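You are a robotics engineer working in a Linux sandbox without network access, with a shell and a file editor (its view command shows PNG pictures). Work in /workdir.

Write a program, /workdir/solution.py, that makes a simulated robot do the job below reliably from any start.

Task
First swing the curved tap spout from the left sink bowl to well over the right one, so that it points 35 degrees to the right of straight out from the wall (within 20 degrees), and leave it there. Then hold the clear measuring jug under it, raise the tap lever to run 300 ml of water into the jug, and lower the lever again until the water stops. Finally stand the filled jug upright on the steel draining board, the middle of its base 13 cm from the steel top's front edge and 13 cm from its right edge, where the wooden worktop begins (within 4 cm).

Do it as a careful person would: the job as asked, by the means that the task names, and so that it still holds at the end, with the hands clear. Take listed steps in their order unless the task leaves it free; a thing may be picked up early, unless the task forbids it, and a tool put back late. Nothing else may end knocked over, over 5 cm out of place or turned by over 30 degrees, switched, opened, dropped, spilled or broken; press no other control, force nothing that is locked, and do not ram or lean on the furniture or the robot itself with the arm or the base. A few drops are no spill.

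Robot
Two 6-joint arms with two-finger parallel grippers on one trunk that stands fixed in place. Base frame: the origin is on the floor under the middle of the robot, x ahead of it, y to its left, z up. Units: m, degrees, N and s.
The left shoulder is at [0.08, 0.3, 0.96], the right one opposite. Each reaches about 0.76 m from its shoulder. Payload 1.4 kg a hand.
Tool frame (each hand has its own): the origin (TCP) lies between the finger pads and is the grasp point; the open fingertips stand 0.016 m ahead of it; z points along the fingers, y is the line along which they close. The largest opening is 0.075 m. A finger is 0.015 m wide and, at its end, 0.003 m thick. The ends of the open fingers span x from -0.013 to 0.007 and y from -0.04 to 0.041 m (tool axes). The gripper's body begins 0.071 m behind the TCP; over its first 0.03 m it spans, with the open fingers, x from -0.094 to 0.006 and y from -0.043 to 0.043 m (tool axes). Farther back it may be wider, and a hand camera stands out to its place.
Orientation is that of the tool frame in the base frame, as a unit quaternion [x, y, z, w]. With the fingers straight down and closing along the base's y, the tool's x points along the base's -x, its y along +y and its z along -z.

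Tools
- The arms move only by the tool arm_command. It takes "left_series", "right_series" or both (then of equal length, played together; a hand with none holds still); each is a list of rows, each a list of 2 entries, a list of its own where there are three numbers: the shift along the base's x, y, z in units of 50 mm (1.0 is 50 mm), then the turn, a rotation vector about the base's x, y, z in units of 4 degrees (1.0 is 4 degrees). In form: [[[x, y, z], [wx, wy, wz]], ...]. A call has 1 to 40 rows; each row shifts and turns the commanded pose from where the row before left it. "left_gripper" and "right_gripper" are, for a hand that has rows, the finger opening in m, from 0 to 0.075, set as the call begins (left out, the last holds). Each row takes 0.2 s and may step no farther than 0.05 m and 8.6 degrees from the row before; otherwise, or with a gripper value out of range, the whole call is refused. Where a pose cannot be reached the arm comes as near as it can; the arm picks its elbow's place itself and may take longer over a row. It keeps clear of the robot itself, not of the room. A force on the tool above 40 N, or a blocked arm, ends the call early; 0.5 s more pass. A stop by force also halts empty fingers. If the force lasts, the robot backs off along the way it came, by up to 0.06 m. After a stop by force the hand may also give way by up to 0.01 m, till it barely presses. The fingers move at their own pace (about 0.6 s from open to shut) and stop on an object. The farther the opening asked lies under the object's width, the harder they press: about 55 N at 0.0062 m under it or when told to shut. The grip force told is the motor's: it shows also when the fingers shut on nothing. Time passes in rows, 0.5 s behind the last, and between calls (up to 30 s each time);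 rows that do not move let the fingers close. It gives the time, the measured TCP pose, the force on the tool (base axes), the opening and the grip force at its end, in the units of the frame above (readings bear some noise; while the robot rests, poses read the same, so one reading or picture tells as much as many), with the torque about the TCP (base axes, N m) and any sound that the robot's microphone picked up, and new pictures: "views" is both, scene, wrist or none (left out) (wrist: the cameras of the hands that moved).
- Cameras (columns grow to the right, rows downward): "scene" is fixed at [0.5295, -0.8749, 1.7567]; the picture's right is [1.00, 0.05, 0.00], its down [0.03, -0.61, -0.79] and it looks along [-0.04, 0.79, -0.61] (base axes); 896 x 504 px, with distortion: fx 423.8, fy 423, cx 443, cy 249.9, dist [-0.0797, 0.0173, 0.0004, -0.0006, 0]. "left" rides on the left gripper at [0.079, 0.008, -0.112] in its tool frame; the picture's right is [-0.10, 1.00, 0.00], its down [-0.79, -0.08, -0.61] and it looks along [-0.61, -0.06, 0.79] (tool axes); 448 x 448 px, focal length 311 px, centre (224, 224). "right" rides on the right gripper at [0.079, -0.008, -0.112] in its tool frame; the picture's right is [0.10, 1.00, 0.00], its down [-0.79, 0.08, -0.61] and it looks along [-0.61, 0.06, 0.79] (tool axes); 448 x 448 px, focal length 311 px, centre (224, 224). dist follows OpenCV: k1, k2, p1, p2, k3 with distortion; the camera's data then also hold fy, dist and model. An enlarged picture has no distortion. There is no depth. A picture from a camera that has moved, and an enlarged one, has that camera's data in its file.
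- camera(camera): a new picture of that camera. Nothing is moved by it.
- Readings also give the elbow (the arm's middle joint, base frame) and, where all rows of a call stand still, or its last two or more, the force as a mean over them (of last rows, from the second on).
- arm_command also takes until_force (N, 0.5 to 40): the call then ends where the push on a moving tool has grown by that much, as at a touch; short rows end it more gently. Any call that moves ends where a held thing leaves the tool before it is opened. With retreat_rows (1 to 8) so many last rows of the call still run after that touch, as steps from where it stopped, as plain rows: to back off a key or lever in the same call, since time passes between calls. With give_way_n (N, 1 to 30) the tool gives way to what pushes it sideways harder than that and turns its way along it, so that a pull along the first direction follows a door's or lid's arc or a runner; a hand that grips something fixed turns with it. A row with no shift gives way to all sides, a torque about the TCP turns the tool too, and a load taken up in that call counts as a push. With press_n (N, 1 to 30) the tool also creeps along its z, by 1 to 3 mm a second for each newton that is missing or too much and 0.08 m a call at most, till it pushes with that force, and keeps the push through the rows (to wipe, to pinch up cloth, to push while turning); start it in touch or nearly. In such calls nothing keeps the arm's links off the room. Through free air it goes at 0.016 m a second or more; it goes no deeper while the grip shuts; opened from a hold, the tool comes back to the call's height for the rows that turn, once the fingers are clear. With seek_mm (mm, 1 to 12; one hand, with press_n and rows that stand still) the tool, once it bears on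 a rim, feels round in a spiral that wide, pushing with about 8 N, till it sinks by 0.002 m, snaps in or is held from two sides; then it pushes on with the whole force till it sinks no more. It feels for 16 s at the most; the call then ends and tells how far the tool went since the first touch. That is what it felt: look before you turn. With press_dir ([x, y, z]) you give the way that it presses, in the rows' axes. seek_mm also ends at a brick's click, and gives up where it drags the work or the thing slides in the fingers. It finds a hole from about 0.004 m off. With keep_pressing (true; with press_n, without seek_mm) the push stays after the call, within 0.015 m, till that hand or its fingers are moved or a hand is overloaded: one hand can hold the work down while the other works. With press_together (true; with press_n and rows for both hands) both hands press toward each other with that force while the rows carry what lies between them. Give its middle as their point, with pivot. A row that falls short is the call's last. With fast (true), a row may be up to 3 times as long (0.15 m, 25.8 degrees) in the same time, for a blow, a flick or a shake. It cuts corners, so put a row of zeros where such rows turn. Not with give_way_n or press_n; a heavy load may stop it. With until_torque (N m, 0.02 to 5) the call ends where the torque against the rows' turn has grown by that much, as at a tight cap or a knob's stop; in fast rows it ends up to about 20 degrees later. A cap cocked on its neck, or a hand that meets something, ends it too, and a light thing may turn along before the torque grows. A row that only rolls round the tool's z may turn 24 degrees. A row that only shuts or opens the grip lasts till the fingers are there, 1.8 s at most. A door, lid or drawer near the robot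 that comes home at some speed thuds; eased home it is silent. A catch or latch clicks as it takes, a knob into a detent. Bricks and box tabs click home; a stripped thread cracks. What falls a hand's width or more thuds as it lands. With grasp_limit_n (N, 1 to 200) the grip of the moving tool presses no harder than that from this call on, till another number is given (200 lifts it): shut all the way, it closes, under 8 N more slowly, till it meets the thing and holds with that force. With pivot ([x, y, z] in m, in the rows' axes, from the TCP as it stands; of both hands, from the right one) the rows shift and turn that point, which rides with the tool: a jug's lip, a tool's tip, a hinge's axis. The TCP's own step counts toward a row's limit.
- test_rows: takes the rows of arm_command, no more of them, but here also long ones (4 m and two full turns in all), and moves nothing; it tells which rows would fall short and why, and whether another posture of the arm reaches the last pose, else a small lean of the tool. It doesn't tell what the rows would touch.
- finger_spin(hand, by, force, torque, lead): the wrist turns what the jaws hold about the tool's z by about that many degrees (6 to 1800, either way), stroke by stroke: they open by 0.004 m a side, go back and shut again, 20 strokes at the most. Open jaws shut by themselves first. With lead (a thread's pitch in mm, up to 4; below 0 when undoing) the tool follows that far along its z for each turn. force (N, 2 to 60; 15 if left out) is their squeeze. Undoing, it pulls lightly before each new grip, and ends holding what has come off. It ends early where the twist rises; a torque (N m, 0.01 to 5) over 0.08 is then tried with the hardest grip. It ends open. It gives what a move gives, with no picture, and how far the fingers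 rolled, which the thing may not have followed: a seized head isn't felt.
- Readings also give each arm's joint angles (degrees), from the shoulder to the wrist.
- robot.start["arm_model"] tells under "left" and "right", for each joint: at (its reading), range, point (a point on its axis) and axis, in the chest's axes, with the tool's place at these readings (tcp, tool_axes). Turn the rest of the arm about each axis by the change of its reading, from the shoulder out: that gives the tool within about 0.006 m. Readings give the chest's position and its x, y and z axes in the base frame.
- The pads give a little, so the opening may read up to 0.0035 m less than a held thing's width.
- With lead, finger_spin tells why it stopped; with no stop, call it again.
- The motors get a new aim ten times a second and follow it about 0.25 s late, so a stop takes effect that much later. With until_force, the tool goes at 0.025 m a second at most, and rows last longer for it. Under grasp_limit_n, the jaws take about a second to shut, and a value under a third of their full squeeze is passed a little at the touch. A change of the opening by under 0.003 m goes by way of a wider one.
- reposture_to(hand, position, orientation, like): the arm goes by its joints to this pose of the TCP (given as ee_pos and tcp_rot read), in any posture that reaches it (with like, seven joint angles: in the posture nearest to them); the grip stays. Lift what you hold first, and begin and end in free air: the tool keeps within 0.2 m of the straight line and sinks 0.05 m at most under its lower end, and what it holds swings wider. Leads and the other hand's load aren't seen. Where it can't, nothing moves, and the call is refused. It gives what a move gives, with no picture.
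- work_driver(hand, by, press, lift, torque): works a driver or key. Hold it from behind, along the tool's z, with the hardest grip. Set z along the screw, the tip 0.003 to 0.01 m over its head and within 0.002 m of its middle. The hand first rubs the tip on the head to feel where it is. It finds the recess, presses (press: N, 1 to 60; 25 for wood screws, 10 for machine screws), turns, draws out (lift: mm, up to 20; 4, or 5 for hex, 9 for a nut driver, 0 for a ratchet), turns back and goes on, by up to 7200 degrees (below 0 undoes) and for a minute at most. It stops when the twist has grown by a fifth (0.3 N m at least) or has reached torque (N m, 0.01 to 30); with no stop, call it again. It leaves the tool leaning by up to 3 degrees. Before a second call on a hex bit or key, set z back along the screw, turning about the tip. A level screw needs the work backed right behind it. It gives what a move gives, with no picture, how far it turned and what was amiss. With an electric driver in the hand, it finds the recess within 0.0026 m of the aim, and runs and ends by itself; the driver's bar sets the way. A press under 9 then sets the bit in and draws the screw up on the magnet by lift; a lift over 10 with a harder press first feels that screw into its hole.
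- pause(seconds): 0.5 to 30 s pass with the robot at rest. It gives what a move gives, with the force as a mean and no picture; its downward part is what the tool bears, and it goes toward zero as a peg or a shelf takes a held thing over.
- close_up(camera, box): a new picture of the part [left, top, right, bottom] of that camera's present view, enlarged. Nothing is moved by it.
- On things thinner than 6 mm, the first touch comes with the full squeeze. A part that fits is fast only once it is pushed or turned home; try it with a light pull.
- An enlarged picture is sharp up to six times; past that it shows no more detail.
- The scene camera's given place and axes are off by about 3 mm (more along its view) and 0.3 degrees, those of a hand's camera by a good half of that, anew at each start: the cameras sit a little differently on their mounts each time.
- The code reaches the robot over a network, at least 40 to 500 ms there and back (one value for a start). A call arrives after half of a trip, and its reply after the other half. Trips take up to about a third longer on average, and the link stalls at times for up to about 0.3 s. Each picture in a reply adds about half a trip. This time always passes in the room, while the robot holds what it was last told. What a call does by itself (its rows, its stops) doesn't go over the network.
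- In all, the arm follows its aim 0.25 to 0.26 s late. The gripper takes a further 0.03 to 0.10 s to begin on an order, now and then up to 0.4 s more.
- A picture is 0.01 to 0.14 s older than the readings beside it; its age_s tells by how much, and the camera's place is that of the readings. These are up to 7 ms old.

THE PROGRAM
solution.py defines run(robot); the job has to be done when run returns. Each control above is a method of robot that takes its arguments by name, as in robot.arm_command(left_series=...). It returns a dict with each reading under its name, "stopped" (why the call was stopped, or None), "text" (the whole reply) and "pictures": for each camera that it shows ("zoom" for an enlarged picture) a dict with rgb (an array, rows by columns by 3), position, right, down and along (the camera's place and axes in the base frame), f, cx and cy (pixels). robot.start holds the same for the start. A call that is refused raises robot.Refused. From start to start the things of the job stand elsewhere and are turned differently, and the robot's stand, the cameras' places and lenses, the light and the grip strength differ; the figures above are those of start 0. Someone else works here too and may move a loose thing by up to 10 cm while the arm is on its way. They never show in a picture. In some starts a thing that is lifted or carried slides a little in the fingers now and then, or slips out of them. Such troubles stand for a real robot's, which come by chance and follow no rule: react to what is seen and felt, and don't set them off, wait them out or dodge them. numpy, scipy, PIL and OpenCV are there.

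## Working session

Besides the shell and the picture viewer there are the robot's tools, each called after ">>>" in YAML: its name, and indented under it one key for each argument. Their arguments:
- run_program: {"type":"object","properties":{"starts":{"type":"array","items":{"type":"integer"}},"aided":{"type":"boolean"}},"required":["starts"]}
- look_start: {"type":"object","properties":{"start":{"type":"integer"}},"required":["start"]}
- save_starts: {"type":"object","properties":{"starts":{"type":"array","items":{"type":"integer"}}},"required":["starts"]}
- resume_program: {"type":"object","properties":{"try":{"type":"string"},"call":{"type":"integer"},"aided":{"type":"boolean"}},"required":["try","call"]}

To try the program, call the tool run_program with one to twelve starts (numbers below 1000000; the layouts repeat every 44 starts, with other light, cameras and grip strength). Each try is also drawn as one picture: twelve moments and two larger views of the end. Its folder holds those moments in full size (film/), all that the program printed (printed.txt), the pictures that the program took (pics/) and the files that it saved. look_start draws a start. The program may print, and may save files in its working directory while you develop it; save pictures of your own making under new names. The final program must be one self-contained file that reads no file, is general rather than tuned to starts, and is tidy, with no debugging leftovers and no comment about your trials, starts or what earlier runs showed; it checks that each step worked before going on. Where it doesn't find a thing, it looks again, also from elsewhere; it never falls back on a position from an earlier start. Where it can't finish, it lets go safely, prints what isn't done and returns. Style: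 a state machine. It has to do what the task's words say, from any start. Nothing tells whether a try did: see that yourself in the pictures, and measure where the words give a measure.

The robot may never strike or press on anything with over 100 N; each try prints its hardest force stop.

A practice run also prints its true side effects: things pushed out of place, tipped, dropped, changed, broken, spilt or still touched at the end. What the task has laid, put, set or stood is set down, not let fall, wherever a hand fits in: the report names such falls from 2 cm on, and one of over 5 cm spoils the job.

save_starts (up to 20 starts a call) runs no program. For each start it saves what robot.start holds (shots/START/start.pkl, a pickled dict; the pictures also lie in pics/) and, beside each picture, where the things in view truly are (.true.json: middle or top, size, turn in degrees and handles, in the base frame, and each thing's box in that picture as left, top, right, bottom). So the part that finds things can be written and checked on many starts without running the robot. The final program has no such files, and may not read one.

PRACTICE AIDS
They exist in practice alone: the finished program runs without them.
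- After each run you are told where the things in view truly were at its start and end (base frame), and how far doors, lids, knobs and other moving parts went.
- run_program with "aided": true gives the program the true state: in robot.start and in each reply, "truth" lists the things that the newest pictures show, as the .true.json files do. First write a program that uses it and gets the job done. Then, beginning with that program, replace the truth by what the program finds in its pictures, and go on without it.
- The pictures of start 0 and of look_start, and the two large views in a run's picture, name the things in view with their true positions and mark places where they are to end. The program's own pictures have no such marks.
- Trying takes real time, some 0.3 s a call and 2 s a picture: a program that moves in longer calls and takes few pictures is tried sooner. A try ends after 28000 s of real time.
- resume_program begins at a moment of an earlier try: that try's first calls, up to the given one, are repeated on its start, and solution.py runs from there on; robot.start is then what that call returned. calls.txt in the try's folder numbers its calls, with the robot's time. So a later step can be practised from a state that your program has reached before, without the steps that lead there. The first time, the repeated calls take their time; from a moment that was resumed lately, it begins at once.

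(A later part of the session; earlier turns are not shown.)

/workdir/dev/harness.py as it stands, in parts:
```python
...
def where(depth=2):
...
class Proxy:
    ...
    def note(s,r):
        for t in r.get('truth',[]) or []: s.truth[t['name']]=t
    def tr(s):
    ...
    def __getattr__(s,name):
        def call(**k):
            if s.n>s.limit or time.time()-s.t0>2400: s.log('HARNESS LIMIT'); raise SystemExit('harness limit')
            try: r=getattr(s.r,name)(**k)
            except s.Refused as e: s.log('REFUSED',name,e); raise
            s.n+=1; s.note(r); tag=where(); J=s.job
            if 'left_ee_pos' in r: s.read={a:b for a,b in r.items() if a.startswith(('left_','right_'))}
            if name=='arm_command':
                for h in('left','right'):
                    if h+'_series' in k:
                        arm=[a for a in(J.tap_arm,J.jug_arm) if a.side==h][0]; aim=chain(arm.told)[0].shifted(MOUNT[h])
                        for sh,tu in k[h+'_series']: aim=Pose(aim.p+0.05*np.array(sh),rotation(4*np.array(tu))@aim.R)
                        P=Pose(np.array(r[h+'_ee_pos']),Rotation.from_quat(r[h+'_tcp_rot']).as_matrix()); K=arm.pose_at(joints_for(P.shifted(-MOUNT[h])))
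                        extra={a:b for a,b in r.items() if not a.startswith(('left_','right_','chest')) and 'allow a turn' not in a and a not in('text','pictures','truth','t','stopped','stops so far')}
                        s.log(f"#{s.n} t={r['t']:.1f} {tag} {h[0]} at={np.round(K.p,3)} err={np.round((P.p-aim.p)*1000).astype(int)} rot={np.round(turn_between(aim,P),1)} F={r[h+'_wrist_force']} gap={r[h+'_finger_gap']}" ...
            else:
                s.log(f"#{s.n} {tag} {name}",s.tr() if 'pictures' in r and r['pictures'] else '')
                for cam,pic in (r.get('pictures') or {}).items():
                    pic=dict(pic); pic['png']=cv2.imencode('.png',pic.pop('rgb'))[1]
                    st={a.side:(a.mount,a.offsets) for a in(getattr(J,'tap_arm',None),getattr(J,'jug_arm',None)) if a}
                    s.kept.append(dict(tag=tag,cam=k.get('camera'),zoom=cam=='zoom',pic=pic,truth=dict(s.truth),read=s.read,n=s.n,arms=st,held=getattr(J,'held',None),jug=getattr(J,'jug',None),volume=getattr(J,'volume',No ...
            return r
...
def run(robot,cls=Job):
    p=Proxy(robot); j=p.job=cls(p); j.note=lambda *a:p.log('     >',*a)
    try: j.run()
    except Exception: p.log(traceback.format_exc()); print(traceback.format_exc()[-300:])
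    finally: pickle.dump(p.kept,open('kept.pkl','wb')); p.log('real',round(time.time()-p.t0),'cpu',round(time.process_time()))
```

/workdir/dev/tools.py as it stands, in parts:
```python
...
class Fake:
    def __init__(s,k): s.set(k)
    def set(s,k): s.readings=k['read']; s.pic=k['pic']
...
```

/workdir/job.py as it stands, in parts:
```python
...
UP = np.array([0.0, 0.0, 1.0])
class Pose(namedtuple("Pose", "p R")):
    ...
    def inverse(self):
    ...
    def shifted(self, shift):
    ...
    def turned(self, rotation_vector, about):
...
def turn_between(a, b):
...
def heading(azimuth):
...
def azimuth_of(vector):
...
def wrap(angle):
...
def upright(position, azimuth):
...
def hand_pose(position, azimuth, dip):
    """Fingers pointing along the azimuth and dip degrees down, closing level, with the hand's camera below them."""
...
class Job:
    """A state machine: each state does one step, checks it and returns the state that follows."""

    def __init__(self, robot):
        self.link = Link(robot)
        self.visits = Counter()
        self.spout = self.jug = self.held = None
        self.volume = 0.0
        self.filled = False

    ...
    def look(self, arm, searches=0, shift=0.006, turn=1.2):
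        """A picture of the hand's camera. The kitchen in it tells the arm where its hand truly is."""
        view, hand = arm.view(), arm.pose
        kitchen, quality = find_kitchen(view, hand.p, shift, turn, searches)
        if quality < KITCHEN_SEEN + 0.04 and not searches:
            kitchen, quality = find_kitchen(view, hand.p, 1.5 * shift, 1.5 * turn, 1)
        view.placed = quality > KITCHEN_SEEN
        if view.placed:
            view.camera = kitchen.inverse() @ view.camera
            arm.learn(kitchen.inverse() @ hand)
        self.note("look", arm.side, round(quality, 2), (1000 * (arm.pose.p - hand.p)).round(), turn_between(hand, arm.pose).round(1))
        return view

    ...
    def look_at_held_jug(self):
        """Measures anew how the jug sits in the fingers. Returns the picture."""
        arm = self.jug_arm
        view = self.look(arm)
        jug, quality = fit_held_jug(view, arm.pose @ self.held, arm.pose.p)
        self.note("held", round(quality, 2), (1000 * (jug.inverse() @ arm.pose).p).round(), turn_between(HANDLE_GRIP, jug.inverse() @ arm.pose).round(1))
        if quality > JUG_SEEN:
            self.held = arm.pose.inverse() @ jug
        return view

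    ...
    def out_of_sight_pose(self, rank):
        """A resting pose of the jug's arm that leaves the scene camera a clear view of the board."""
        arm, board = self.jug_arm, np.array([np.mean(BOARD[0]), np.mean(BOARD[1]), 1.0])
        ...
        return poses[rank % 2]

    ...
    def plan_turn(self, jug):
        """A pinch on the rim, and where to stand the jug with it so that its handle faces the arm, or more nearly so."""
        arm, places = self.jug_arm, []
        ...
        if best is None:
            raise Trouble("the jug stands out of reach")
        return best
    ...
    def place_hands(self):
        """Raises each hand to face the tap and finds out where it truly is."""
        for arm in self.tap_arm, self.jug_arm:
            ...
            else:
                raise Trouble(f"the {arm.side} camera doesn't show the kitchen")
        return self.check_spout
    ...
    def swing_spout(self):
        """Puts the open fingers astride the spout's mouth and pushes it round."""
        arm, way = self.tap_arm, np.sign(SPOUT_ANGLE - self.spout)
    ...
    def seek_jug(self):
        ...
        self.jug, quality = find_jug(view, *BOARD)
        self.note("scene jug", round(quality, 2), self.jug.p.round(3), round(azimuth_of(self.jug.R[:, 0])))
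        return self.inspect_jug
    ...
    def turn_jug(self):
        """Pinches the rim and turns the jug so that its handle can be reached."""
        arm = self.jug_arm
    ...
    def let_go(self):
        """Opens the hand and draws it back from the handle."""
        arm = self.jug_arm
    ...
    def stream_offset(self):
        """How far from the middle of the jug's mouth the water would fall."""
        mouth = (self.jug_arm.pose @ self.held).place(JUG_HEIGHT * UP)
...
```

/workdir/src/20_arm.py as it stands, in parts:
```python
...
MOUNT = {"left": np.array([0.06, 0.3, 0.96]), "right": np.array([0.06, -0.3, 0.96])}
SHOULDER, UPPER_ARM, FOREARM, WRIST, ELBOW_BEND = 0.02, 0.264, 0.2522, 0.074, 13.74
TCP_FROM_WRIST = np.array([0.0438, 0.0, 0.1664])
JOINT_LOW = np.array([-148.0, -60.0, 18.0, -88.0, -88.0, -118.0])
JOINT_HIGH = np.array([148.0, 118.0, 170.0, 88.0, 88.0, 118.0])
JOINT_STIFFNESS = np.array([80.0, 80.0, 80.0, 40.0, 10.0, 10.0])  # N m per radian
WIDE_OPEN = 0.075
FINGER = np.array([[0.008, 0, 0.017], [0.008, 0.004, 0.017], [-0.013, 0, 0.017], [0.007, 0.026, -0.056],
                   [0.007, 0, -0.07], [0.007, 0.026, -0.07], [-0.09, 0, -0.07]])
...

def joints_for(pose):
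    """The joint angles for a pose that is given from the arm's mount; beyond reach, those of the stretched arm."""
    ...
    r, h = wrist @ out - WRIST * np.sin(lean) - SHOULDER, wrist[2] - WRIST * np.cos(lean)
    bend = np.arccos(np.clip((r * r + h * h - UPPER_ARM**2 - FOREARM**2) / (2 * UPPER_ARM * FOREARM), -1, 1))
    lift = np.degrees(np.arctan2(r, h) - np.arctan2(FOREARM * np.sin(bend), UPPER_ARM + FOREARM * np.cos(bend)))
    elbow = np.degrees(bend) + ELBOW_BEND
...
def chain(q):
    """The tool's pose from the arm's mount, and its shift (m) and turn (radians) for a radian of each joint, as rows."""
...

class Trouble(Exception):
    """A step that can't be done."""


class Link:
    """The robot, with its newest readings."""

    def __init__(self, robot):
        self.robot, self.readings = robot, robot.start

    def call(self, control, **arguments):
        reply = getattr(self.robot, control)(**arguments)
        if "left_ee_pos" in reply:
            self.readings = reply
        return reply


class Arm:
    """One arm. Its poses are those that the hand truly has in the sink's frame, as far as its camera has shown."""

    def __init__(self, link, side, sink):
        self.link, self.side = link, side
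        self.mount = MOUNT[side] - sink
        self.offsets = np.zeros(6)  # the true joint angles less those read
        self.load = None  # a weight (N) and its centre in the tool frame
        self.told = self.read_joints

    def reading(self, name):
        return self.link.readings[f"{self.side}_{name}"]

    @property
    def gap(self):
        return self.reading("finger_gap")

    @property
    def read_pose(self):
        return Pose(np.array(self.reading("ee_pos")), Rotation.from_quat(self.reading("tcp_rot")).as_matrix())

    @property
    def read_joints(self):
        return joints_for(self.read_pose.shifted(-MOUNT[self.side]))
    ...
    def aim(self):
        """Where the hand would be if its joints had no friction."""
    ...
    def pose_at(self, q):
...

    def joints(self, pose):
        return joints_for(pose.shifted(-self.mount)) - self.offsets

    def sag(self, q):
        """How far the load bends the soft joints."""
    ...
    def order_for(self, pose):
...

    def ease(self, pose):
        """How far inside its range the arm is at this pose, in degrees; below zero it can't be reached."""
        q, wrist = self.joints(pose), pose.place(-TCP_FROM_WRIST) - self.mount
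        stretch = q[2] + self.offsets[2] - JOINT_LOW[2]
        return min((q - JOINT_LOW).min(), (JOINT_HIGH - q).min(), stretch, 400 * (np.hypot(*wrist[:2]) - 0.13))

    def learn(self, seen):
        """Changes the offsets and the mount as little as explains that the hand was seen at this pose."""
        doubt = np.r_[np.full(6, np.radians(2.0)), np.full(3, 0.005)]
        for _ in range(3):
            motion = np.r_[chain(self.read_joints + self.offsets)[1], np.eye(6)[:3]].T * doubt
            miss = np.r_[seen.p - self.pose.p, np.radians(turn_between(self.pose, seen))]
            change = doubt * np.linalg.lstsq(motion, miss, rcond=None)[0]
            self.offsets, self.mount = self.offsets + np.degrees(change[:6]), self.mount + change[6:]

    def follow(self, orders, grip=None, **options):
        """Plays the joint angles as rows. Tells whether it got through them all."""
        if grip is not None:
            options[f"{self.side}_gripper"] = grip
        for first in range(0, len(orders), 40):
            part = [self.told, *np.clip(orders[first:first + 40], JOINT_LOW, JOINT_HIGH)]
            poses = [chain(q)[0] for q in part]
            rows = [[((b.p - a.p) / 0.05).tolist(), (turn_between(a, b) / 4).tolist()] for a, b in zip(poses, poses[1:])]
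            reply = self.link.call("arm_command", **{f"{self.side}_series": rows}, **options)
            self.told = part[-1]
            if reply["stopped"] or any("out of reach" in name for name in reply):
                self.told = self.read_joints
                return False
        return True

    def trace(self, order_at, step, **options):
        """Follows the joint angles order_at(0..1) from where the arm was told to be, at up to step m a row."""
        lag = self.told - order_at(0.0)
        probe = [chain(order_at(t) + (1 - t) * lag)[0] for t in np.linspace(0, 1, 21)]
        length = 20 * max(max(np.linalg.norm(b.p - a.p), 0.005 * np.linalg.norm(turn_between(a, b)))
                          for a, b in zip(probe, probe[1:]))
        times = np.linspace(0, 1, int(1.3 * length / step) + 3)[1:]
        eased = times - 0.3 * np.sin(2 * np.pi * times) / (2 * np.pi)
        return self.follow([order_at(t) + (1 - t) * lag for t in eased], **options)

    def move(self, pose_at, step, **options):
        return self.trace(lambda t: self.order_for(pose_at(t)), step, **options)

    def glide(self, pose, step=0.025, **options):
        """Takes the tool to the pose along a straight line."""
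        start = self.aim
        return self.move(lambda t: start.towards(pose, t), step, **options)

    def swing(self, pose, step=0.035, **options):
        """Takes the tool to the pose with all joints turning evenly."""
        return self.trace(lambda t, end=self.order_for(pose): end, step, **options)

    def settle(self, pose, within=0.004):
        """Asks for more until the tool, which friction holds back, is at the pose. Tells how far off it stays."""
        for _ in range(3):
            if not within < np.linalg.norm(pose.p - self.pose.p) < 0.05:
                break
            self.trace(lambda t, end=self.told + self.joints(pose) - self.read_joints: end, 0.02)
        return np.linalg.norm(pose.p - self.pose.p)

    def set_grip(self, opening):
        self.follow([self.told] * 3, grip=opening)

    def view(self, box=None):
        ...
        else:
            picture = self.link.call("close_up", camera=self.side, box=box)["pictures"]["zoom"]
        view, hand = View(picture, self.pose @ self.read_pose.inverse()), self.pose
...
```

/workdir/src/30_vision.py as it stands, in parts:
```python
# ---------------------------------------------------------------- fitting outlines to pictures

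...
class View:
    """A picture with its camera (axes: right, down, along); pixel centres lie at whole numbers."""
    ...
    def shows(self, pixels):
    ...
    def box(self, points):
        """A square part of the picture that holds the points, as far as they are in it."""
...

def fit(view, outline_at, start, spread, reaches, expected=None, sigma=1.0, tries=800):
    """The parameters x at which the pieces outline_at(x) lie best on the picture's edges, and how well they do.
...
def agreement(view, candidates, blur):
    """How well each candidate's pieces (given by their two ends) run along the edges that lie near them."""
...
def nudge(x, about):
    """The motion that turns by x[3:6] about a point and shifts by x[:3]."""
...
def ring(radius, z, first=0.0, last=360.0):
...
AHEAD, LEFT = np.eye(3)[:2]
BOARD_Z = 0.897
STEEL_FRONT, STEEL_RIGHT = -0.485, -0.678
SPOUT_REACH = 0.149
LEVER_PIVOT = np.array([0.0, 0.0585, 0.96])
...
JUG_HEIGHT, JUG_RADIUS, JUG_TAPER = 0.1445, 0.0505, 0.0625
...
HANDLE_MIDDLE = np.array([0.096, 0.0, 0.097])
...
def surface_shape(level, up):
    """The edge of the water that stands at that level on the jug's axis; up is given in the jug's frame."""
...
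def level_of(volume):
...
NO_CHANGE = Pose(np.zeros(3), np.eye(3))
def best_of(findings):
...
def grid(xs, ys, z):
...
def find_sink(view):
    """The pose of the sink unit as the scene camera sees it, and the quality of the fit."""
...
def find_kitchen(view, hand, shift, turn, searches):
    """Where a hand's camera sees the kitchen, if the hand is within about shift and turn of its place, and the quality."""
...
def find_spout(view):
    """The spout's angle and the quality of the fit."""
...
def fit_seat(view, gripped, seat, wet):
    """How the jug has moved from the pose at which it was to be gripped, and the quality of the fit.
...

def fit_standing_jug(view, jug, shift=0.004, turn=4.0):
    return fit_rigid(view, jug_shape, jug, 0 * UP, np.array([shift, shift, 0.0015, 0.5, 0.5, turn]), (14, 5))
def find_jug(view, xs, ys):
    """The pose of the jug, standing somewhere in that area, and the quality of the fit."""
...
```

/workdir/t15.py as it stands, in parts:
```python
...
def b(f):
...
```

```bash
cd /workdir && python3 - <<'EOF'
s=open('src/20_arm.py').read()
s=s.replace("JOINT_LOW = np.array([-148.0, -60.0, 18.0,","JOINT_LOW = np.array([-148.0, -60.0, 23.0,")
s=s.replace("WIDE_OPEN = 0.075\n","LEAST_BEND = 13.0  # a straighter elbow can't be steered\nWIDE_OPEN = 0.075\n")
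s=s.replace('''def joints_for(pose):''','''def joints_for(pose, least_bend=0.0):''')
s=s.replace('''    bend = np.arccos(np.clip((r * r + h * h - UPPER_ARM**2 - FOREARM**2) / (2 * UPPER_ARM * FOREARM), -1, 1))
''','''    cosine = (r * r + h * h - UPPER_ARM**2 - FOREARM**2) / (2 * UPPER_ARM * FOREARM)
    bend = np.arccos(np.clip(cosine, -1, np.cos(np.radians(least_bend))))
''')
a=s.index("class Trouble"); b=s.index("    def reading(self")
s=s[:a]+'''class Trouble(Exception):
    """A step that can't be done."""


class Stopped(Exception):
    """A move of that arm ended early."""

    def __init__(self, arm):
        self.arm = arm


class Link:
    """The robot, with its newest readings."""

    def __init__(self, robot):
        self.robot, self.readings, self.arms = robot, robot.start, []

    def call(self, control, **arguments):
        try:
            reply = getattr(self.robot, control)(**arguments)
        except self.robot.Refused as refusal:
            raise Trouble(f"{control} was refused: {refusal}") from refusal
        if "left_ee_pos" in reply:
            self.readings = reply
        return reply


class Arm:
    """One arm. Its poses are those that the hand truly has in the sink's frame, as far as its camera has shown."""

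    def __init__(self, link, side, sink):
        self.link, self.side = link, side
        link.arms.append(self)
        self.mount = MOUNT[side] - sink
        self.offsets = np.zeros(6)  # the true joint angles less those read
        self.load = None  # a weight (N) and its centre in the tool frame
        self.told = self.read_joints
        # The covariance of offsets and mount. The readings are about right where the hand begins, which ties the two.
        effects = np.c_[np.eye(6), -chain(self.told)[1][:, :3]] * np.radians(np.repeat([0.5, 3.0], 3))[:, None]
        self.first_doubt = self.doubt = effects.T @ effects + np.diag(np.repeat([0.0, 0.0, 0.005], 3) ** 2)

'''+s[b:]
s=s.replace('''    def joints(self, pose):
        return joints_for(pose.shifted(-self.mount)) - self.offsets
''','''    def joints(self, pose, least_bend=LEAST_BEND):
        return joints_for(pose.shifted(-self.mount), least_bend) - self.offsets
''')
a=s.index("    def ease(self"); b=s.index("    def move(self")
s=s[:a]+'''    def ease(self, pose):
        """How far inside its range the arm is at this pose, in degrees; below zero it can't be reached."""
        q, wrist = self.joints(pose, 0.0), pose.place(-TCP_FROM_WRIST) - self.mount
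        bend = q[2] + self.offsets[2] - ELBOW_BEND
        return min((q - JOINT_LOW).min(), (JOINT_HIGH - q).min(), bend - LEAST_BEND, 400 * (np.hypot(*wrist[:2]) - 0.13))

    def learn(self, seen):
        """A Kalman step for the offsets and the mount: the hand was seen at this pose, by things about 0.3 m ahead."""
        doubt = self.doubt + np.diag(np.repeat([np.radians(0.15), np.radians(0.3), 0.0015], 3) ** 2)
        blur = np.diag(np.repeat([0.0012, np.radians(0.2)], 3))
        blur[:3, 3:] = np.cross(seen.R @ [-0.09, 0.0, 0.29], blur[3:, 3:]).T
        offsets, mount, change = self.offsets, self.mount, np.zeros(9)
        for _ in range(3):
            motion = np.r_[chain(self.read_joints + self.offsets)[1], np.eye(6)[:3]].T
            miss = np.r_[seen.p - self.pose.p, np.radians(turn_between(self.pose, seen))] + motion @ change
            if miss @ np.linalg.solve(motion @ doubt @ motion.T + blur @ blur.T, miss) > 40:
                doubt = doubt + self.first_doubt
            gain = doubt @ motion.T @ np.linalg.inv(motion @ doubt @ motion.T + blur @ blur.T)
            change = gain @ miss
            self.offsets, self.mount = offsets + np.degrees(change[:6]), mount + change[6:]
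        self.doubt = doubt - gain @ motion @ doubt

    def follow(self, orders, grip=None):
        """Plays the joint angles as rows."""
        options = {} if grip is None else {f"{self.side}_gripper": grip}
        for first in range(0, len(orders), 40):
            part = [self.told, *np.clip(orders[first:first + 40], JOINT_LOW, JOINT_HIGH)]
            poses = [chain(q)[0] for q in part]
            rows = [[((b.p - a.p) / 0.05).tolist(), (turn_between(a, b) / 4).tolist()] for a, b in zip(poses, poses[1:])]
            reply = self.link.call("arm_command", **{f"{self.side}_series": rows}, **options)
            self.told = part[-1]
            if reply["stopped"] or any("out of reach" in name for name in reply):
                for arm in self.link.arms if reply["stopped"] else [self]:
                    arm.told = arm.read_joints - arm.sag(arm.read_joints)
                raise Stopped(self)

    def trace(self, order_at, step, **options):
        """Follows the joint angles order_at(0..1) from where the arm was told to be, at about step m a row."""
        lag = self.told - order_at(0.0)
        path = np.clip([order_at(t) + (1 - t) * lag for t in np.linspace(0, 1, 61)], JOINT_LOW, JOINT_HIGH)
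        poses = [chain(q)[0] for q in path]
        ways = [max(np.linalg.norm(b.p - a.p), 0.006 * np.linalg.norm(turn_between(a, b))) for a, b in zip(poses, poses[1:])]
        along = np.r_[0, np.cumsum(np.maximum(ways, 0.005 * np.abs(np.diff(path, axis=0)).max(1)))]
        times = np.linspace(0, 1, int(1.3 * along[-1] / step) + 3)[1:]
        eased = along[-1] * (times - 0.3 * np.sin(2 * np.pi * times) / (2 * np.pi))
        self.follow(np.stack([np.interp(eased, along, joint) for joint in path.T], -1), **options)

'''+s[b:]
s=s.replace("        return self.trace(lambda t: self.order_for","        self.trace(lambda t: self.order_for").replace("        return self.move(","        self.move(").replace("        return self.trace(lambda t, end","        self.trace(lambda t, end")
a=s.index("    def settle(self"); b=s.index("    def set_grip")
s=s[:a]+'''    def settle(self, pose, within=0.004):
        """Asks for more until the tool, which friction holds back, is at the pose."""
        for _ in range(3):
            if not within < np.linalg.norm(self.pose_at(self.joints(pose)).p - self.pose.p) < 0.06:
                break
            order = self.told + self.joints(pose) - self.read_joints
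            order = joints_for(chain(order)[0], LEAST_BEND - 3)
            self.trace(lambda t: order, 0.02)

'''+s[b:]
open('src/20_arm.py','w').write(s)

s=open('src/30_vision.py').read()
s=s.replace('''def fit_standing_jug''','''def find_volume(view, jug, expected, spread):
    """The water (ml) in a held jug, which is expected within about spread, and how clearly its surface shows."""
    volumes = np.arange(max(expected - 3 * spread, 25), max(expected + 3 * spread, 50), 1.0)
    edges = np.array([jug.place(surface_shape(level_of(volume), jug.R[2]))[:, [0, -1]] for volume in volumes])
    near, far = agreement(view, edges[:, np.r_[:10, 38:48]], 1.0), agreement(view, edges[:, 14:34], 1.5)
    from_above = view.camera.p[2] > edges[..., 2].mean((1, 2))
    clearness = np.where(from_above, 0.6 * near + 0.4 * far, near)
    best = np.argmax(clearness - 0.02 * ((volumes - expected) / spread) ** 2)
    return volumes[best], clearness[best]


def fit_standing_jug''')
open('src/30_vision.py','w').write(s)
EOF
cat > src/40_job.py <<'EOF'


# ---------------------------------------------------------------- the job

GOAL = np.array([STEEL_FRONT + 0.13, STEEL_RIGHT + 0.13, BOARD_Z])
BOARD = (-0.48, -0.06), (-0.74, -0.34)
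SPOUT_ANGLE = 35.0
VOLUME = 300.0
JUG_WEIGHT = 1.9
HANDLE_GRIP = hand_pose([0.0645, 0.0, 0.081], 180, 22)
CARRY_HEIGHT = 0.034
LEVER_PLAY, LEVER_FLOW = 4.8, 0.68  # degrees that the soft wrist loses; ml a row for each degree beyond them
SINK_SEEN, KITCHEN_SEEN, SPOUT_SEEN, JUG_SEEN, WATER_SEEN = 0.12, 0.16, 0.12, 0.11, 0.25
MOST_VISITS = 8


class Job:
    """A state machine: each state does one step, checks it and returns the state that follows."""

    def __init__(self, robot):
        self.link = Link(robot)
        self.visits = Counter()
        self.spout = self.jug = None  # as last seen
        self.seat = None  # how the jug sits in the fingers, while they are shut on its handle
        self.on_lever = None  # the pose of the hand, while it is shut on the lever
        self.volume, self.dosed = 0.0, 0.0  # ml seen in the jug; ml that the lever's strokes were meant to give
        self.misses = 0
        self.tap_shut, self.jug_stood, self.giving_up = True, False, False

    def run(self):
        state = self.locate_sink
        while state:
            try:
                self.visits[state] += 1
                if self.visits[state] > MOST_VISITS:
                    raise Trouble(f"{state.__name__.replace('_', ' ')} was tried too often")
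                state = state()
            except Stopped as stop:
                self.stopped_arm, state = stop.arm, self.recover
            except Trouble as trouble:
                print(f"Can't go on: {trouble}.")
                state = None if self.giving_up else self.give_up
        steps = {"swinging the spout over the right bowl": self.spout_swung,
                 f"running {VOLUME:.0f} ml into the jug (it holds {self.volume:.0f} ml)": abs(self.volume - VOLUME) < 25,
                 "shutting the tap": self.tap_shut,
                 "standing the jug at its place on the board": self.jug_stood}
        undone = [step for step, done in steps.items() if not done]
        print(f"Not done: {'; '.join(undone)}." if undone else f"Done: the jug holds {self.volume:.0f} ml.")

    def note(self, *words):
        pass

    @property
    def spout_swung(self):
        return self.spout is not None and abs(self.spout - SPOUT_ANGLE) < 9

    @property
    def filled(self):
        return self.volume > VOLUME - 7

    @property
    def holding(self):
        return self.seat is not None and 0.012 < self.jug_arm.gap < 0.026

    @property
    def held(self):
        """The jug's pose in the tool frame."""
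        return HANDLE_GRIP.inverse() @ nudge(self.seat, HANDLE_MIDDLE)

    # ---- looking

    def look(self, arm, first=False):
        """A picture of the hand's camera. The kitchen in it tells the arm where its hand truly is."""
        view, hand = arm.view(), arm.pose
        kitchen, quality = find_kitchen(view, hand.p, *((0.015, 3.5, 3) if first else (0.005, 1.0, 0)))
        if quality < KITCHEN_SEEN + 0.03 and not first:
            effort = (0.015, 3.5, 3) if self.seat is None else (0.008, 1.5, 1)
            wide, wide_quality = find_kitchen(view, hand.p, *effort)
            if wide_quality > quality + 0.02:
                kitchen, quality = wide, wide_quality
        view.placed = quality > KITCHEN_SEEN
        if view.placed:
            arm.learn(kitchen.inverse() @ hand)
            view.camera = arm.pose @ hand.inverse() @ view.camera
        self.note("look", arm.side, round(quality, 2), (1000 * (arm.pose.p - hand.p)).round(), turn_between(hand, arm.pose).round(1))
        return view

    def scene_view(self, points):
        picture = self.link.call("close_up", camera="scene", box=self.scene.box(points))["pictures"]["zoom"]
        return View(picture, self.to_sink)

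    def see_jug(self, reach):
        """Looks for the standing jug where it was last seen and within reach of there. Tells how far it has moved."""
        view, (x, y, _) = self.look(self.jug_arm), self.jug.p
        jug, quality = best_of([fit_standing_jug(view, self.jug), find_jug(view, (x - reach, x + reach), (y - reach, y + reach))])
        self.note("see jug", round(quality, 2), jug.p.round(3), round(azimuth_of(jug.R[:, 0])))
        if quality < JUG_SEEN:
            return np.inf
        moved = np.linalg.norm(jug.place(HANDLE_MIDDLE) - self.jug.place(HANDLE_MIDDLE))
        self.jug = upright([*jug.place(0.07 * UP)[:2], BOARD_Z], azimuth_of(jug.R[:, 0]))
        return moved

    def see_seat(self, view, wet=False):
        """Measures anew how the jug sits in the fingers."""
        seat, quality = fit_seat(view, self.jug_arm.pose @ HANDLE_GRIP.inverse(), self.seat, wet or self.volume > 0)
        self.note("seat", round(quality, 2), (seat * [1000, 1000, 1000, 1, 1, 1]).round(1))
        if quality > JUG_SEEN:
            self.seat = seat
        return quality > JUG_SEEN

    def see_held_jug(self):
        return self.see_seat(self.look(self.jug_arm))

    def see_water(self, more, spread):
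        """Measures the water in the held jug, which is thought to have grown by more ml. Tells whether it was seen."""
        arm = self.jug_arm
        for _ in range(2):
            self.link.call("pause", seconds=1.5)
            whole = self.look(arm)
            self.see_seat(whole, wet=True)
            view = arm.view(whole.box((arm.pose @ self.held).place(np.r_[ring(0.06, -0.004), ring(0.06, 0.07)])))
            self.see_seat(view, wet=True)
            volume, clearness = find_volume(view, arm.pose @ self.held, self.volume + more, spread)
            self.note("water", volume, round(clearness, 2), "expected", round(self.volume + more))
            if clearness > WATER_SEEN:
                self.volume = volume
                return True
            spread *= 2
        return False

    # ---- planning

    def rest_pose(self, arm, azimuth=0.0, dip=35.0):
        return hand_pose(arm.mount + 0.33 * heading(azimuth) + 0.2 * UP, azimuth, dip)

    def out_of_sight_pose(self, rank):
        """A resting pose of the jug's arm that leaves the scene camera a clear view of the board."""
        arm, board = self.jug_arm, np.array([np.mean(BOARD[0]), np.mean(BOARD[1]), 1.0])
        sight = board + np.outer(np.linspace(0, 1, 30), self.scene.camera.p - board)
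        poses = [self.rest_pose(arm, azimuth) for azimuth in (40, 0, -35, -70)]
        poses.sort(key=lambda pose: -min(np.linalg.norm(sight - pose.place([0, 0, z]), axis=1).min() for z in (0, -0.2)))
        return poses[rank % 2]

    def outlet(self, angle, z):
        return z * UP - SPOUT_REACH * heading(angle)

    def handle_ease(self, jug):
        arm, grip = self.jug_arm, jug @ HANDLE_GRIP
        back = grip.shifted(0.07 * jug.R[:, 0])
        off_worktop = back.place(-TCP_FROM_WRIST)[1] - (STEEL_RIGHT - 0.14)
        sideways = abs(arm.joints(back)[4])
        return min(arm.ease(grip), arm.ease(back), arm.ease(back.shifted(0.13 * UP)), 400 * off_worktop, 75 - sideways)

    def plan_turn(self, jug):
        """A pinch on the rim, and where to stand the jug with it so that its handle faces the arm, or more nearly so."""
        arm, places = self.jug_arm, []
        for x, y, off in itertools.product((-0.33, -0.27, -0.21), (-0.45, -0.53), range(-110, 111, 10)):
            spot = np.array([x, y, BOARD_Z])
            place = upright(spot, arm.bearing(spot) + 180 + off)
            ease = self.handle_ease(place)
            places.append((min(ease, 20) if ease > 12 else -abs(off) / 4, place))
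        places.sort(key=lambda entry: -entry[0])
        best, best_score = None, -np.inf
        for dip, side, at in itertools.product((50, 40, 32), (1, -1), [*range(50, 141, 15), *range(-50, -141, -15)]):
            pinch = hand_pose(0.057 * heading(at) + 0.132 * UP, at + 90 * side, dip)

            def room(where):
                return min(arm.ease(where @ pinch), arm.ease((where @ pinch).shifted(0.07 * UP)))

            if room(jug) < 4:
                continue
            for merit, place in places:
                turn = azimuth_of((place @ pinch).R[:, 2]) - azimuth_of((jug @ pinch).R[:, 2])
                score = merit + 0.3 * dip - 0.03 * abs(turn) - 15 * np.linalg.norm(place.p - jug.p)
                if score > best_score and room(place) >= 4:
                    best, best_score = (pinch, place, turn), score
        if best is None:
            raise Trouble("the jug stands out of reach")
        return best

    def over_bowl(self):
        spot = self.outlet(self.spout, BOARD_Z + CARRY_HEIGHT)
        bearing = self.jug_arm.bearing(spot)
        return upright(spot - 0.08 * heading(bearing), bearing + 180)

    def under_spout(self):
        """The jug under the spout's mouth. Where the arm is short, the jug is held lower, leaning back and off centre."""
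        arm, spot = self.jug_arm, self.outlet(self.spout, 0.895) - 0.006 * LEFT
        bearing = arm.bearing(spot)
        for short in np.arange(0, 0.041, 0.002):
            jug = upright(spot - short * heading(bearing) - min(short, 0.025) * UP, bearing + 180)
            jug = jug.turned(-np.clip(500 * (short - 0.016), 0, 10) * heading(bearing + 90), jug.p + JUG_HEIGHT * UP)
            if arm.ease(jug @ self.held.inverse()) > 1:
                break
        return jug

    def stream_offset(self):
        """How far from the middle of the jug's mouth the water would fall."""
        mouth = (self.jug_arm.pose @ self.held).place(JUG_HEIGHT * UP)
        return np.hypot(*(mouth - self.outlet(self.spout, 0.0))[:2])

    def at_lever(self, back=0.0, up=0.0):
        """The fingers round the lever. Where the arm is short, they point up a little and take it nearer their tips."""
        arm, pin = self.tap_arm, LEVER_PIVOT + 0.056 * UP
        for part in np.linspace(0, 1, 11):
            grip = hand_pose(pin, arm.bearing(pin), 2 - 10 * min(1.4 * part, 1))
            grip = grip.shifted((0.005 - 0.016 * part) * grip.R[:, 2])
            if arm.ease(grip) > (2 if part < 1 else -13):
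                return grip.shifted(-back * heading(arm.bearing(pin)) + up * UP)
        raise Trouble("the lever is out of the free hand's reach")

    # ---- states: getting ready

    def locate_sink(self):
        picture = self.link.call("camera", camera="scene")["pictures"]["scene"]
        sink, quality = find_sink(View(picture, NO_CHANGE))
        self.note("sink", round(quality, 2), sink.p.round(3))
        if quality < SINK_SEEN:
            return self.locate_sink
        self.to_sink = sink.inverse()
        self.scene = View(picture, self.to_sink)
        middle = np.array([-0.2, -0.2, BOARD_Z])
        self.tap_arm, self.jug_arm = (Arm(self.link, side, sink.place(middle) - middle) for side in ("left", "right"))
        return self.place_hands

    def place_hands(self):
        """Raises each hand to face the tap and finds out where it truly is."""
        for arm in self.tap_arm, self.jug_arm:
            if arm.pose.p[2] < 1.0:
                arm.glide(arm.pose.shifted((1.02 - arm.pose.p[2]) * UP))
            for more, dip in (0, 35), (-12, 27), (12, 42), (0, 20):
                arm.swing(self.rest_pose(arm, 0.6 * arm.bearing(0 * UP) + more, dip), grip=WIDE_OPEN)
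                if self.look(arm, first=True).placed:
                    break
            else:
                raise Trouble(f"the {arm.side} camera doesn't show the kitchen")
        return self.check_spout

    # ---- states: the spout

    def check_spout(self):
        arm, retries = self.tap_arm, self.visits[self.check_spout] - self.visits[self.swing_spout] - 1
        bearing = arm.bearing(0 * UP) + (0, 8, -8)[retries % 3]
        arm.swing(hand_pose(1.15 * UP - 0.31 * heading(bearing), bearing, -5))
        view = self.look(arm)
        angle, quality = find_spout(view)
        self.note("spout", round(angle, 1), round(quality, 2))
        if quality < SPOUT_SEEN or not view.placed:
            return self.check_spout
        self.spout = angle
        return self.seek_jug if self.spout_swung else self.swing_spout

    def swing_spout(self):
        """Puts the open fingers astride the spout's mouth and pushes it round."""
        arm, way = self.tap_arm, np.sign(SPOUT_ANGLE - self.spout)

        def astride(angle, pushing=0.0, back=0.0):
            outlet = self.outlet(angle, 1.176)
            bearing = arm.bearing(outlet)
            pose = hand_pose(outlet, bearing + np.clip(angle - bearing, -10, 20), -10)
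            return pose.shifted(pose.R @ [0, -0.026 * way * pushing, 0.01 - back])

        first, last = self.spout, SPOUT_ANGLE + 2.5 * way
        arm.glide(astride(first, back=0.09))
        self.look(arm)
        arm.glide(astride(first))
        arm.glide(astride(first, 1))
        arm.move(lambda t: astride(first + t * (last - first), 1), 0.015)
        arm.glide(astride(SPOUT_ANGLE))
        arm.glide(astride(SPOUT_ANGLE, back=0.1))
        return self.check_spout

    # ---- states: getting hold of the jug

    def seek_jug(self):
        """Looks over the whole board with the scene camera; if that fails twice, part by part with the hand's."""
        if self.misses < 2:
            self.jug_arm.swing(self.out_of_sight_pose(self.misses), grip=WIDE_OPEN)
            view = self.scene_view(np.r_[grid(*BOARD, BOARD_Z), grid(*BOARD, BOARD_Z + JUG_HEIGHT)])
            self.jug, quality = find_jug(view, *BOARD)
            self.note("scene jug", round(quality, 2), self.jug.p.round(3), round(azimuth_of(self.jug.R[:, 0])))
        elif self.misses < 6:
            self.jug = upright(grid(*(np.interp([0.25, 0.75], [0, 1], ends) for ends in BOARD), BOARD_Z)[self.misses - 2], 0)
        else:
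            raise Trouble("the jug isn't to be seen on the board")
        return self.inspect_jug

    def inspect_jug(self):
        """Looks at the jug from close by, where it was last seen, and decides what to do with it."""
        arm, spot = self.jug_arm, self.jug.p
        bearing, distance = arm.bearing(spot), np.hypot(*(spot - arm.mount)[:2])
        above = (arm.mount + max(distance - 0.14, 0.22) * heading(bearing)) * [1, 1, 0] + 1.13 * UP
        arm.swing(hand_pose(above, bearing, 55), grip=WIDE_OPEN)
        if self.see_jug(0.12) == np.inf:
            self.misses += 1
            return self.seek_jug
        self.misses = 0
        if np.linalg.norm(self.jug.p - spot) > 0.04:
            return self.inspect_jug
        self.jug_stood = self.filled and np.linalg.norm(self.jug.p - GOAL) < 0.025
        if self.jug_stood or self.giving_up:
            return self.clear_hands
        return self.take_jug if self.handle_ease(self.jug) > 6 else self.turn_jug

    def turn_jug(self):
        """Pinches the rim and turns the jug so that its handle can be reached."""
        arm = self.jug_arm
        pinch, place, turn = self.plan_turn(self.jug)
        self.note("turn", round(turn), place.p, round(azimuth_of(place.R[:, 0])), "dip", round(np.degrees(np.arcsin(-pinch.R[2, 2]))))
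        turn_from = azimuth_of(self.jug.R[:, 0])
        arm.swing((self.jug @ pinch).shifted(0.07 * UP), grip=0.055)
        if self.see_jug(0.05) > 0.025:
            return self.inspect_jug
        jug, azimuth = self.jug, azimuth_of(self.jug.R[:, 0])
        turn += wrap(turn_from - azimuth)

        def lifted(t):
            return upright(jug.p + t * (place.p - jug.p) + 0.018 * UP, azimuth + t * turn) @ pinch

        arm.glide((jug @ pinch).shifted(0.04 * UP))
        arm.glide(jug @ pinch, 0.015)
        arm.settle(jug @ pinch)
        arm.set_grip(0.0)
        if 0.002 < arm.gap < 0.01:
            arm.load = self.weight, pinch.inverse().place(0.07 * UP)
            arm.glide(lifted(0), 0.01)
            arm.move(lifted, 0.025)
            arm.load = None
            arm.glide(place @ pinch, 0.008)
            self.jug = place
        arm.set_grip(0.045)
        arm.glide(arm.pose.shifted(0.08 * UP), 0.015)
        return self.inspect_jug

    def take_jug(self):
        """Takes the handle deep between the fingers, so that their tips brace the jug's wall, and lifts it."""
        arm = self.jug_arm

        def before_handle(back, up=0.0):
            return (self.jug @ HANDLE_GRIP).shifted(back * self.jug.R[:, 0] + up * UP)

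        arm.swing(before_handle(0.07, 0.13), grip=WIDE_OPEN)
        arm.glide(before_handle(0.07))
        if self.see_jug(0.05) > 0.025:
            arm.glide(arm.aim.shifted(0.13 * UP))
            return self.inspect_jug
        arm.glide(before_handle(0.06))
        arm.glide(before_handle(0), 0.012)
        arm.settle(before_handle(0))
        arm.set_grip(0.0)
        off = HANDLE_GRIP @ arm.pose.inverse() @ self.jug
        self.seat = np.array([-0.0045, 0.0, off.place(HANDLE_MIDDLE)[2] - HANDLE_MIDDLE[2], 0.0, turn_between(NO_CHANGE, off)[1], 0.0])
        if not (self.holding and self.see_held_jug()):
            return self.let_go
        jug = arm.pose @ self.held
        self.carry(upright([*jug.p[:2], BOARD_Z + CARRY_HEIGHT], azimuth_of(jug.R[:, 0])), 0.01, 0.01)
        return self.stand_jug if self.filled else self.hold_under_spout

    @property
    def weight(self):
        return JUG_WEIGHT + 0.00981 * self.volume

    def carry(self, jug, step=0.02, within=None):
        """Takes the held jug to that pose and checks that it is still in the fingers."""
        arm, start = self.jug_arm, self.jug_arm.aim
        arm.load = self.weight, self.held.place(0.05 * UP)
        start = arm.aim
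        arm.glide(jug @ self.held.inverse(), step)
        if within:
            arm.settle(jug @ self.held.inverse(), within)
        if not self.holding:
            raise Stopped(arm)

    def let_go(self):
        """Opens the hand and draws it back from the handle."""
        arm = self.jug_arm
        jug = arm.pose @ self.held
        self.jug = upright([*jug.p[:2], BOARD_Z], azimuth_of(jug.R[:, 0]))
        arm.load = self.seat = None
        arm.set_grip(WIDE_OPEN)
        back = arm.aim.shifted(0.07 * self.jug.R[:, 0])
        arm.glide(back, 0.012)
        arm.glide(back.shifted((1.11 - back.p[2]) * UP))
        return self.inspect_jug

    # ---- states: filling

    def hold_under_spout(self):
        if self.stream_offset() > 0.1:
            self.see_held_jug()
            self.carry(self.over_bowl())
        self.see_held_jug()
        for _ in range(3):
            self.carry(self.under_spout(), 0.012, 0.004)
            self.see_held_jug()
            miss = (self.jug_arm.pose @ self.held).p - self.under_spout().p
            self.note("under", (1000 * miss).round(), self.stream_offset())
            if np.linalg.norm(miss) < 0.008:
                break
        if self.stream_offset() > 0.048:
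            raise Trouble("the jug can't be held under the spout")
        return self.grip_lever

    def grip_lever(self):
        arm = self.tap_arm
        arm.swing(self.at_lever(0.24, 0.08), grip=0.05)
        arm.glide(self.at_lever(0.16, 0.04))
        self.look(arm)
        arm.glide(self.at_lever(0.07, 0.01))
        self.look(arm)
        arm.glide(self.at_lever(), 0.012)
        arm.settle(self.at_lever())
        arm.set_grip(0.0)
        if not 0.005 < arm.gap < 0.014:
            return self.leave_lever
        self.on_lever = arm.aim
        return self.fill

    def turn_lever(self, angles):
        """Takes the lever through the angles, a row each, and presses it lightly to its stop, all in one call."""
        poses = [self.on_lever.turned(-angle * AHEAD, LEVER_PIVOT) for angle in (*angles, -6, -6, -3)]
        self.tap_arm.follow([self.tap_arm.order_for(pose) for pose in poses])

    def fill(self):
        """Runs the water in shorter and shorter bursts and reads the level after each."""
        while not self.filled and self.holding and self.stream_offset() < 0.05:
            if self.dosed > 2.5 * VOLUME:
                raise Trouble("the water in the jug doesn't rise as it should")
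            missing, gain = VOLUME - self.volume, (self.volume + 30) / (self.dosed + 30)
            dose = min(80 if self.volume == 0 else 120, max(0.8 * missing, missing - 5)) / gain
            angle = 16 if dose > 30 else 12
            flow = LEVER_FLOW * (angle - LEVER_PLAY)
            rows = int(np.clip(round(dose / flow - 1.6), 1, 25))
            dose = flow * (rows + 1.6)
            self.dosed += dose
            self.note("dose", angle, rows, round(dose), round(gain, 2))
            self.turn_lever([angle / 3, 2 * angle / 3, *[angle] * rows, angle - 8, angle - 16])
            if not self.see_water(gain * dose, 6 + 0.25 * dose):
                break
        return self.leave_lever

    def leave_lever(self):
        """Lets go of the shut lever and checks that the water has stopped."""
        arm = self.tap_arm
        if self.on_lever:
            self.turn_lever([])
        self.on_lever = None
        arm.set_grip(0.05)
        arm.glide(self.at_lever(0.07, 0.01), 0.012)
        arm.glide(self.at_lever(0.24, 0.08))
        if not self.holding:
            return self.let_go
        if self.dosed:
            before = self.volume
            self.see_water(0.0, 12.0)
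            self.tap_shut = self.volume < before + 15
        if not self.tap_shut:
            return self.grip_lever
        return self.leave_spout if self.filled or self.giving_up else self.hold_under_spout

    # ---- states: standing the jug

    def leave_spout(self):
        self.tap_arm.swing(self.rest_pose(self.tap_arm, 10))
        self.carry(self.over_bowl(), 0.012, 0.008)
        return self.stand_jug

    def stand_jug(self):
        arm = self.jug_arm
        jug = max((upright(GOAL, arm.bearing(GOAL) + 180 + off) for off in sorted(range(-50, 51, 5), key=abs)),
                  key=lambda place: min(self.handle_ease(place), 25))
        self.see_held_jug()
        self.carry(jug.shifted(CARRY_HEIGHT * UP))
        self.see_held_jug()
        self.carry(jug.shifted(0.015 * UP), 0.01)
        arm.load = None
        arm.glide(jug @ self.held.inverse(), 0.005)
        return self.let_go

    def clear_hands(self):
        self.jug_arm.swing(self.rest_pose(self.jug_arm, 10))
        return None

    # ---- states: when something has gone wrong

    def recover(self):
        """After a move that ended early: gets the hand clear and picks the job up again."""
        arm = self.stopped_arm
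        if arm is self.tap_arm and self.seat is not None:
            return self.leave_lever
        if arm is self.tap_arm:
            arm.glide(arm.pose.shifted(-0.08 * arm.pose.R[:, 2]), 0.012)
            return self.check_spout
        if self.holding:
            return self.leave_spout if self.filled or self.giving_up else self.hold_under_spout
        if self.seat is not None:
            return self.let_go
        arm.load = None
        arm.set_grip(0.045)
        arm.glide(arm.pose.shifted(max(1.11 - arm.pose.p[2], 0.02) * UP), 0.012)
        return self.seek_jug if self.spout_swung else self.place_hands

    def give_up(self):
        """Shuts the tap and stands the jug down, if the hands have them."""
        self.giving_up = True
        self.visits.clear()
        if self.on_lever:
            return self.leave_lever
        return self.leave_spout if self.holding else None


def run(robot):
    Job(robot).run()
EOF
python3 - <<'EOF'
s=open('/workdir/src/40_job.py').read()
s=s.replace('''        arm, start = self.jug_arm, self.jug_arm.aim
        arm.load = self.weight, self.held.place(0.05 * UP)
        start = arm.aim
''','''        arm = self.jug_arm
        arm.load = self.weight, self.held.place(0.05 * UP)
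''')
open('/workdir/src/40_job.py','w').write(s)
s=open('/workdir/dev/harness.py').read()
s=s.replace("held=getattr(J,'held',None),","held=J.held if J.seat is not None else None,seat=J.seat,")
s=s.replace("    except Exception: p.log","    except Exception: p.log")
s=s.replace("s.truth[t['name']]=t","s.truth[t['name']]=t")
open('/workdir/dev/harness.py','w').write(s)
s=open('/workdir/dev/tools.py').read()
s=s.replace("def __init__(s,k): s.set(k)","def __init__(s,k): s.set(k); s.arms=[]")
open('/workdir/dev/tools.py','w').write(s)
EOF
python3 build.py; cat t15.py
```

```text
import os; os.environ['OMP_NUM_THREADS']='1'; os.environ['OPENBLAS_NUM_THREADS']='1'
import sys; sys.path.insert(0,'dev')
from tools import *
from geo import shot
from multiprocessing import Pool
cv2.setNumThreads(1)
def a(i):
    s,T=shot(i); t=time.time(); P,q=find_sink(View(s['pictures']['scene'],NO_CHANGE)); o=np.array(T['tap spout']['pivot'])*[1,1,0]
    return np.r_[(P.place([-.2,-.2,.9])-o-[-.2,-.2,.9])*1000,q,time.time()-t]
def b(f):
    if 'zooms' in f: Z=pickle.load(open(f,'rb')); sc,T,sp,bo=Z['scene'],Z['truth'],Z['tap'],[(Z['board'],Z['truth'])]; sp=[(sp,T)]
    else:
        K=pickle.load(open(f,'rb')); sc,T=K[0]['pic'],K[0]['truth']; sp=[(k['pic'],k['truth']) for k in K if k['tag']=='spout']; bo=[(k['pic'],k['truth']) for k in K if k['tag']=='board']
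    fix=find_sink(View(sc,NO_CHANGE))[0].inverse(); o=np.array(T['tap spout']['pivot'])*[1,1,0]; out=f[5:-10]; ims=[]
    for p,T in sp: an,q=find_spout(View(p,fix)); out+=' spout %.1f q %.2f'%(an-T['tap spout']['now'],q)
    for p,T in bo:
        t=time.time(); v=View(p,fix); J,q=find_jug(v,(-.47,-.08),(-.72,-.35)); G=jug_of({'truth':T})
        out+=' | jug %s %.0f q %.2f %.1fs'%(((J.p+o-G.p)*1000).round(),wrap(azimuth_of(J.R[:,0])-azimuth_of(G.R[:,0])),q,time.time()-t)
        ims.append(draw(p,v.pixels(J.place(jug_shape(J.inverse().place(v.camera.p)))),gain=1.5))
    return out,ims
if __name__=='__main__':
  with Pool(2) as p:
    if 'a' in sys.argv:
        R=np.array(p.map(a,range(60))); print(R.mean(0).round(2),R.std(0).round(2),np.abs(R).max(0).round(2),R[:,3].min())
    R=p.map(b,sorted(glob.glob('runs/006_*/zooms.pkl')+glob.glob('runs/015*/kept.pkl')+glob.glob('runs/013*/kept.pkl')))
    for o,ims in R: print(o)
    mont([i for o,ims in R for i in ims],'v/a.png',5,360)
```

```bash
cd /workdir && sed -i 's/J.p+o-G.p/J.p-G.p/; s/for p,T in sp: an.*$//; s/(-.47,-.08),(-.72,-.35)/*BOARD/' t15.py && time python3 t15.py a
```

```text
[-1.31 -0.7  -0.37  0.28  1.35] [5.02 5.56 4.6  0.03 0.29] [18.42 26.51 22.03  0.37  2.12] 0.1867693387545072
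006_start1 | jug [-2. -0.  0.] 0 q 0.20 2.3s
006_start12 | jug [-1. -3.  0.] -1 q 0.17 2.0s
006_start15 | jug [0. 0. 1.] 0 q 0.21 1.8s
006_start16 | jug [ 0. -0. -0.] 0 q 0.21 2.7s
006_start17 | jug [-1.  1.  1.] 2 q 0.20 2.0s
006_start2 | jug [ 0. -1. -1.] -1 q 0.16 1.8s
006_start23 | jug [-0.  5.  0.] -0 q 0.22 2.0s
006_start3 | jug [ 1. -3.  0.] -1 q 0.21 1.8s
006_start31 | jug [-1. -2. -1.] -0 q 0.20 2.1s
006_start4 | jug [-1. -4.  0.] 131 q 0.07 1.8s
006_start43 | jug [ 2. -1.  1.] 1 q 0.25 1.9s
006_start8 | jug [1. 0. 1.] -0 q 0.22 2.0s
013_start | jug [-2. -4. -0.] 128 q 0.05 3.4s | jug [7. 2. 2.] -85 q 0.07 3.4s
013_start | jug [ 2. -1.  0.] 1 q 0.26 3.4s
015_start | jug [-2. -0. -0.] 0 q 0.21 3.0s
015_start1 | jug [-0. -2.  0.] 1 q 0.20 3.0s
015_start1 | jug [0. 2. 2.] 0 q 0.22 2.2s
015_start2 | jug [-0. -1. -1.] -1 q 0.25 3.0s
015_start2 | jug [-1. -1.  0.] -0 q 0.19 2.6s
015_start | jug [ 1. -2.  0.] 0 q 0.22 2.4s
015_start | jug [ 1.  0. -0.] 0 q 0.17 2.4s
015_start | jug [1. 0. 0.] 1 q 0.23 2.1s
real	1m26.692s
user	2m41.132s
sys	0m3.893s
```

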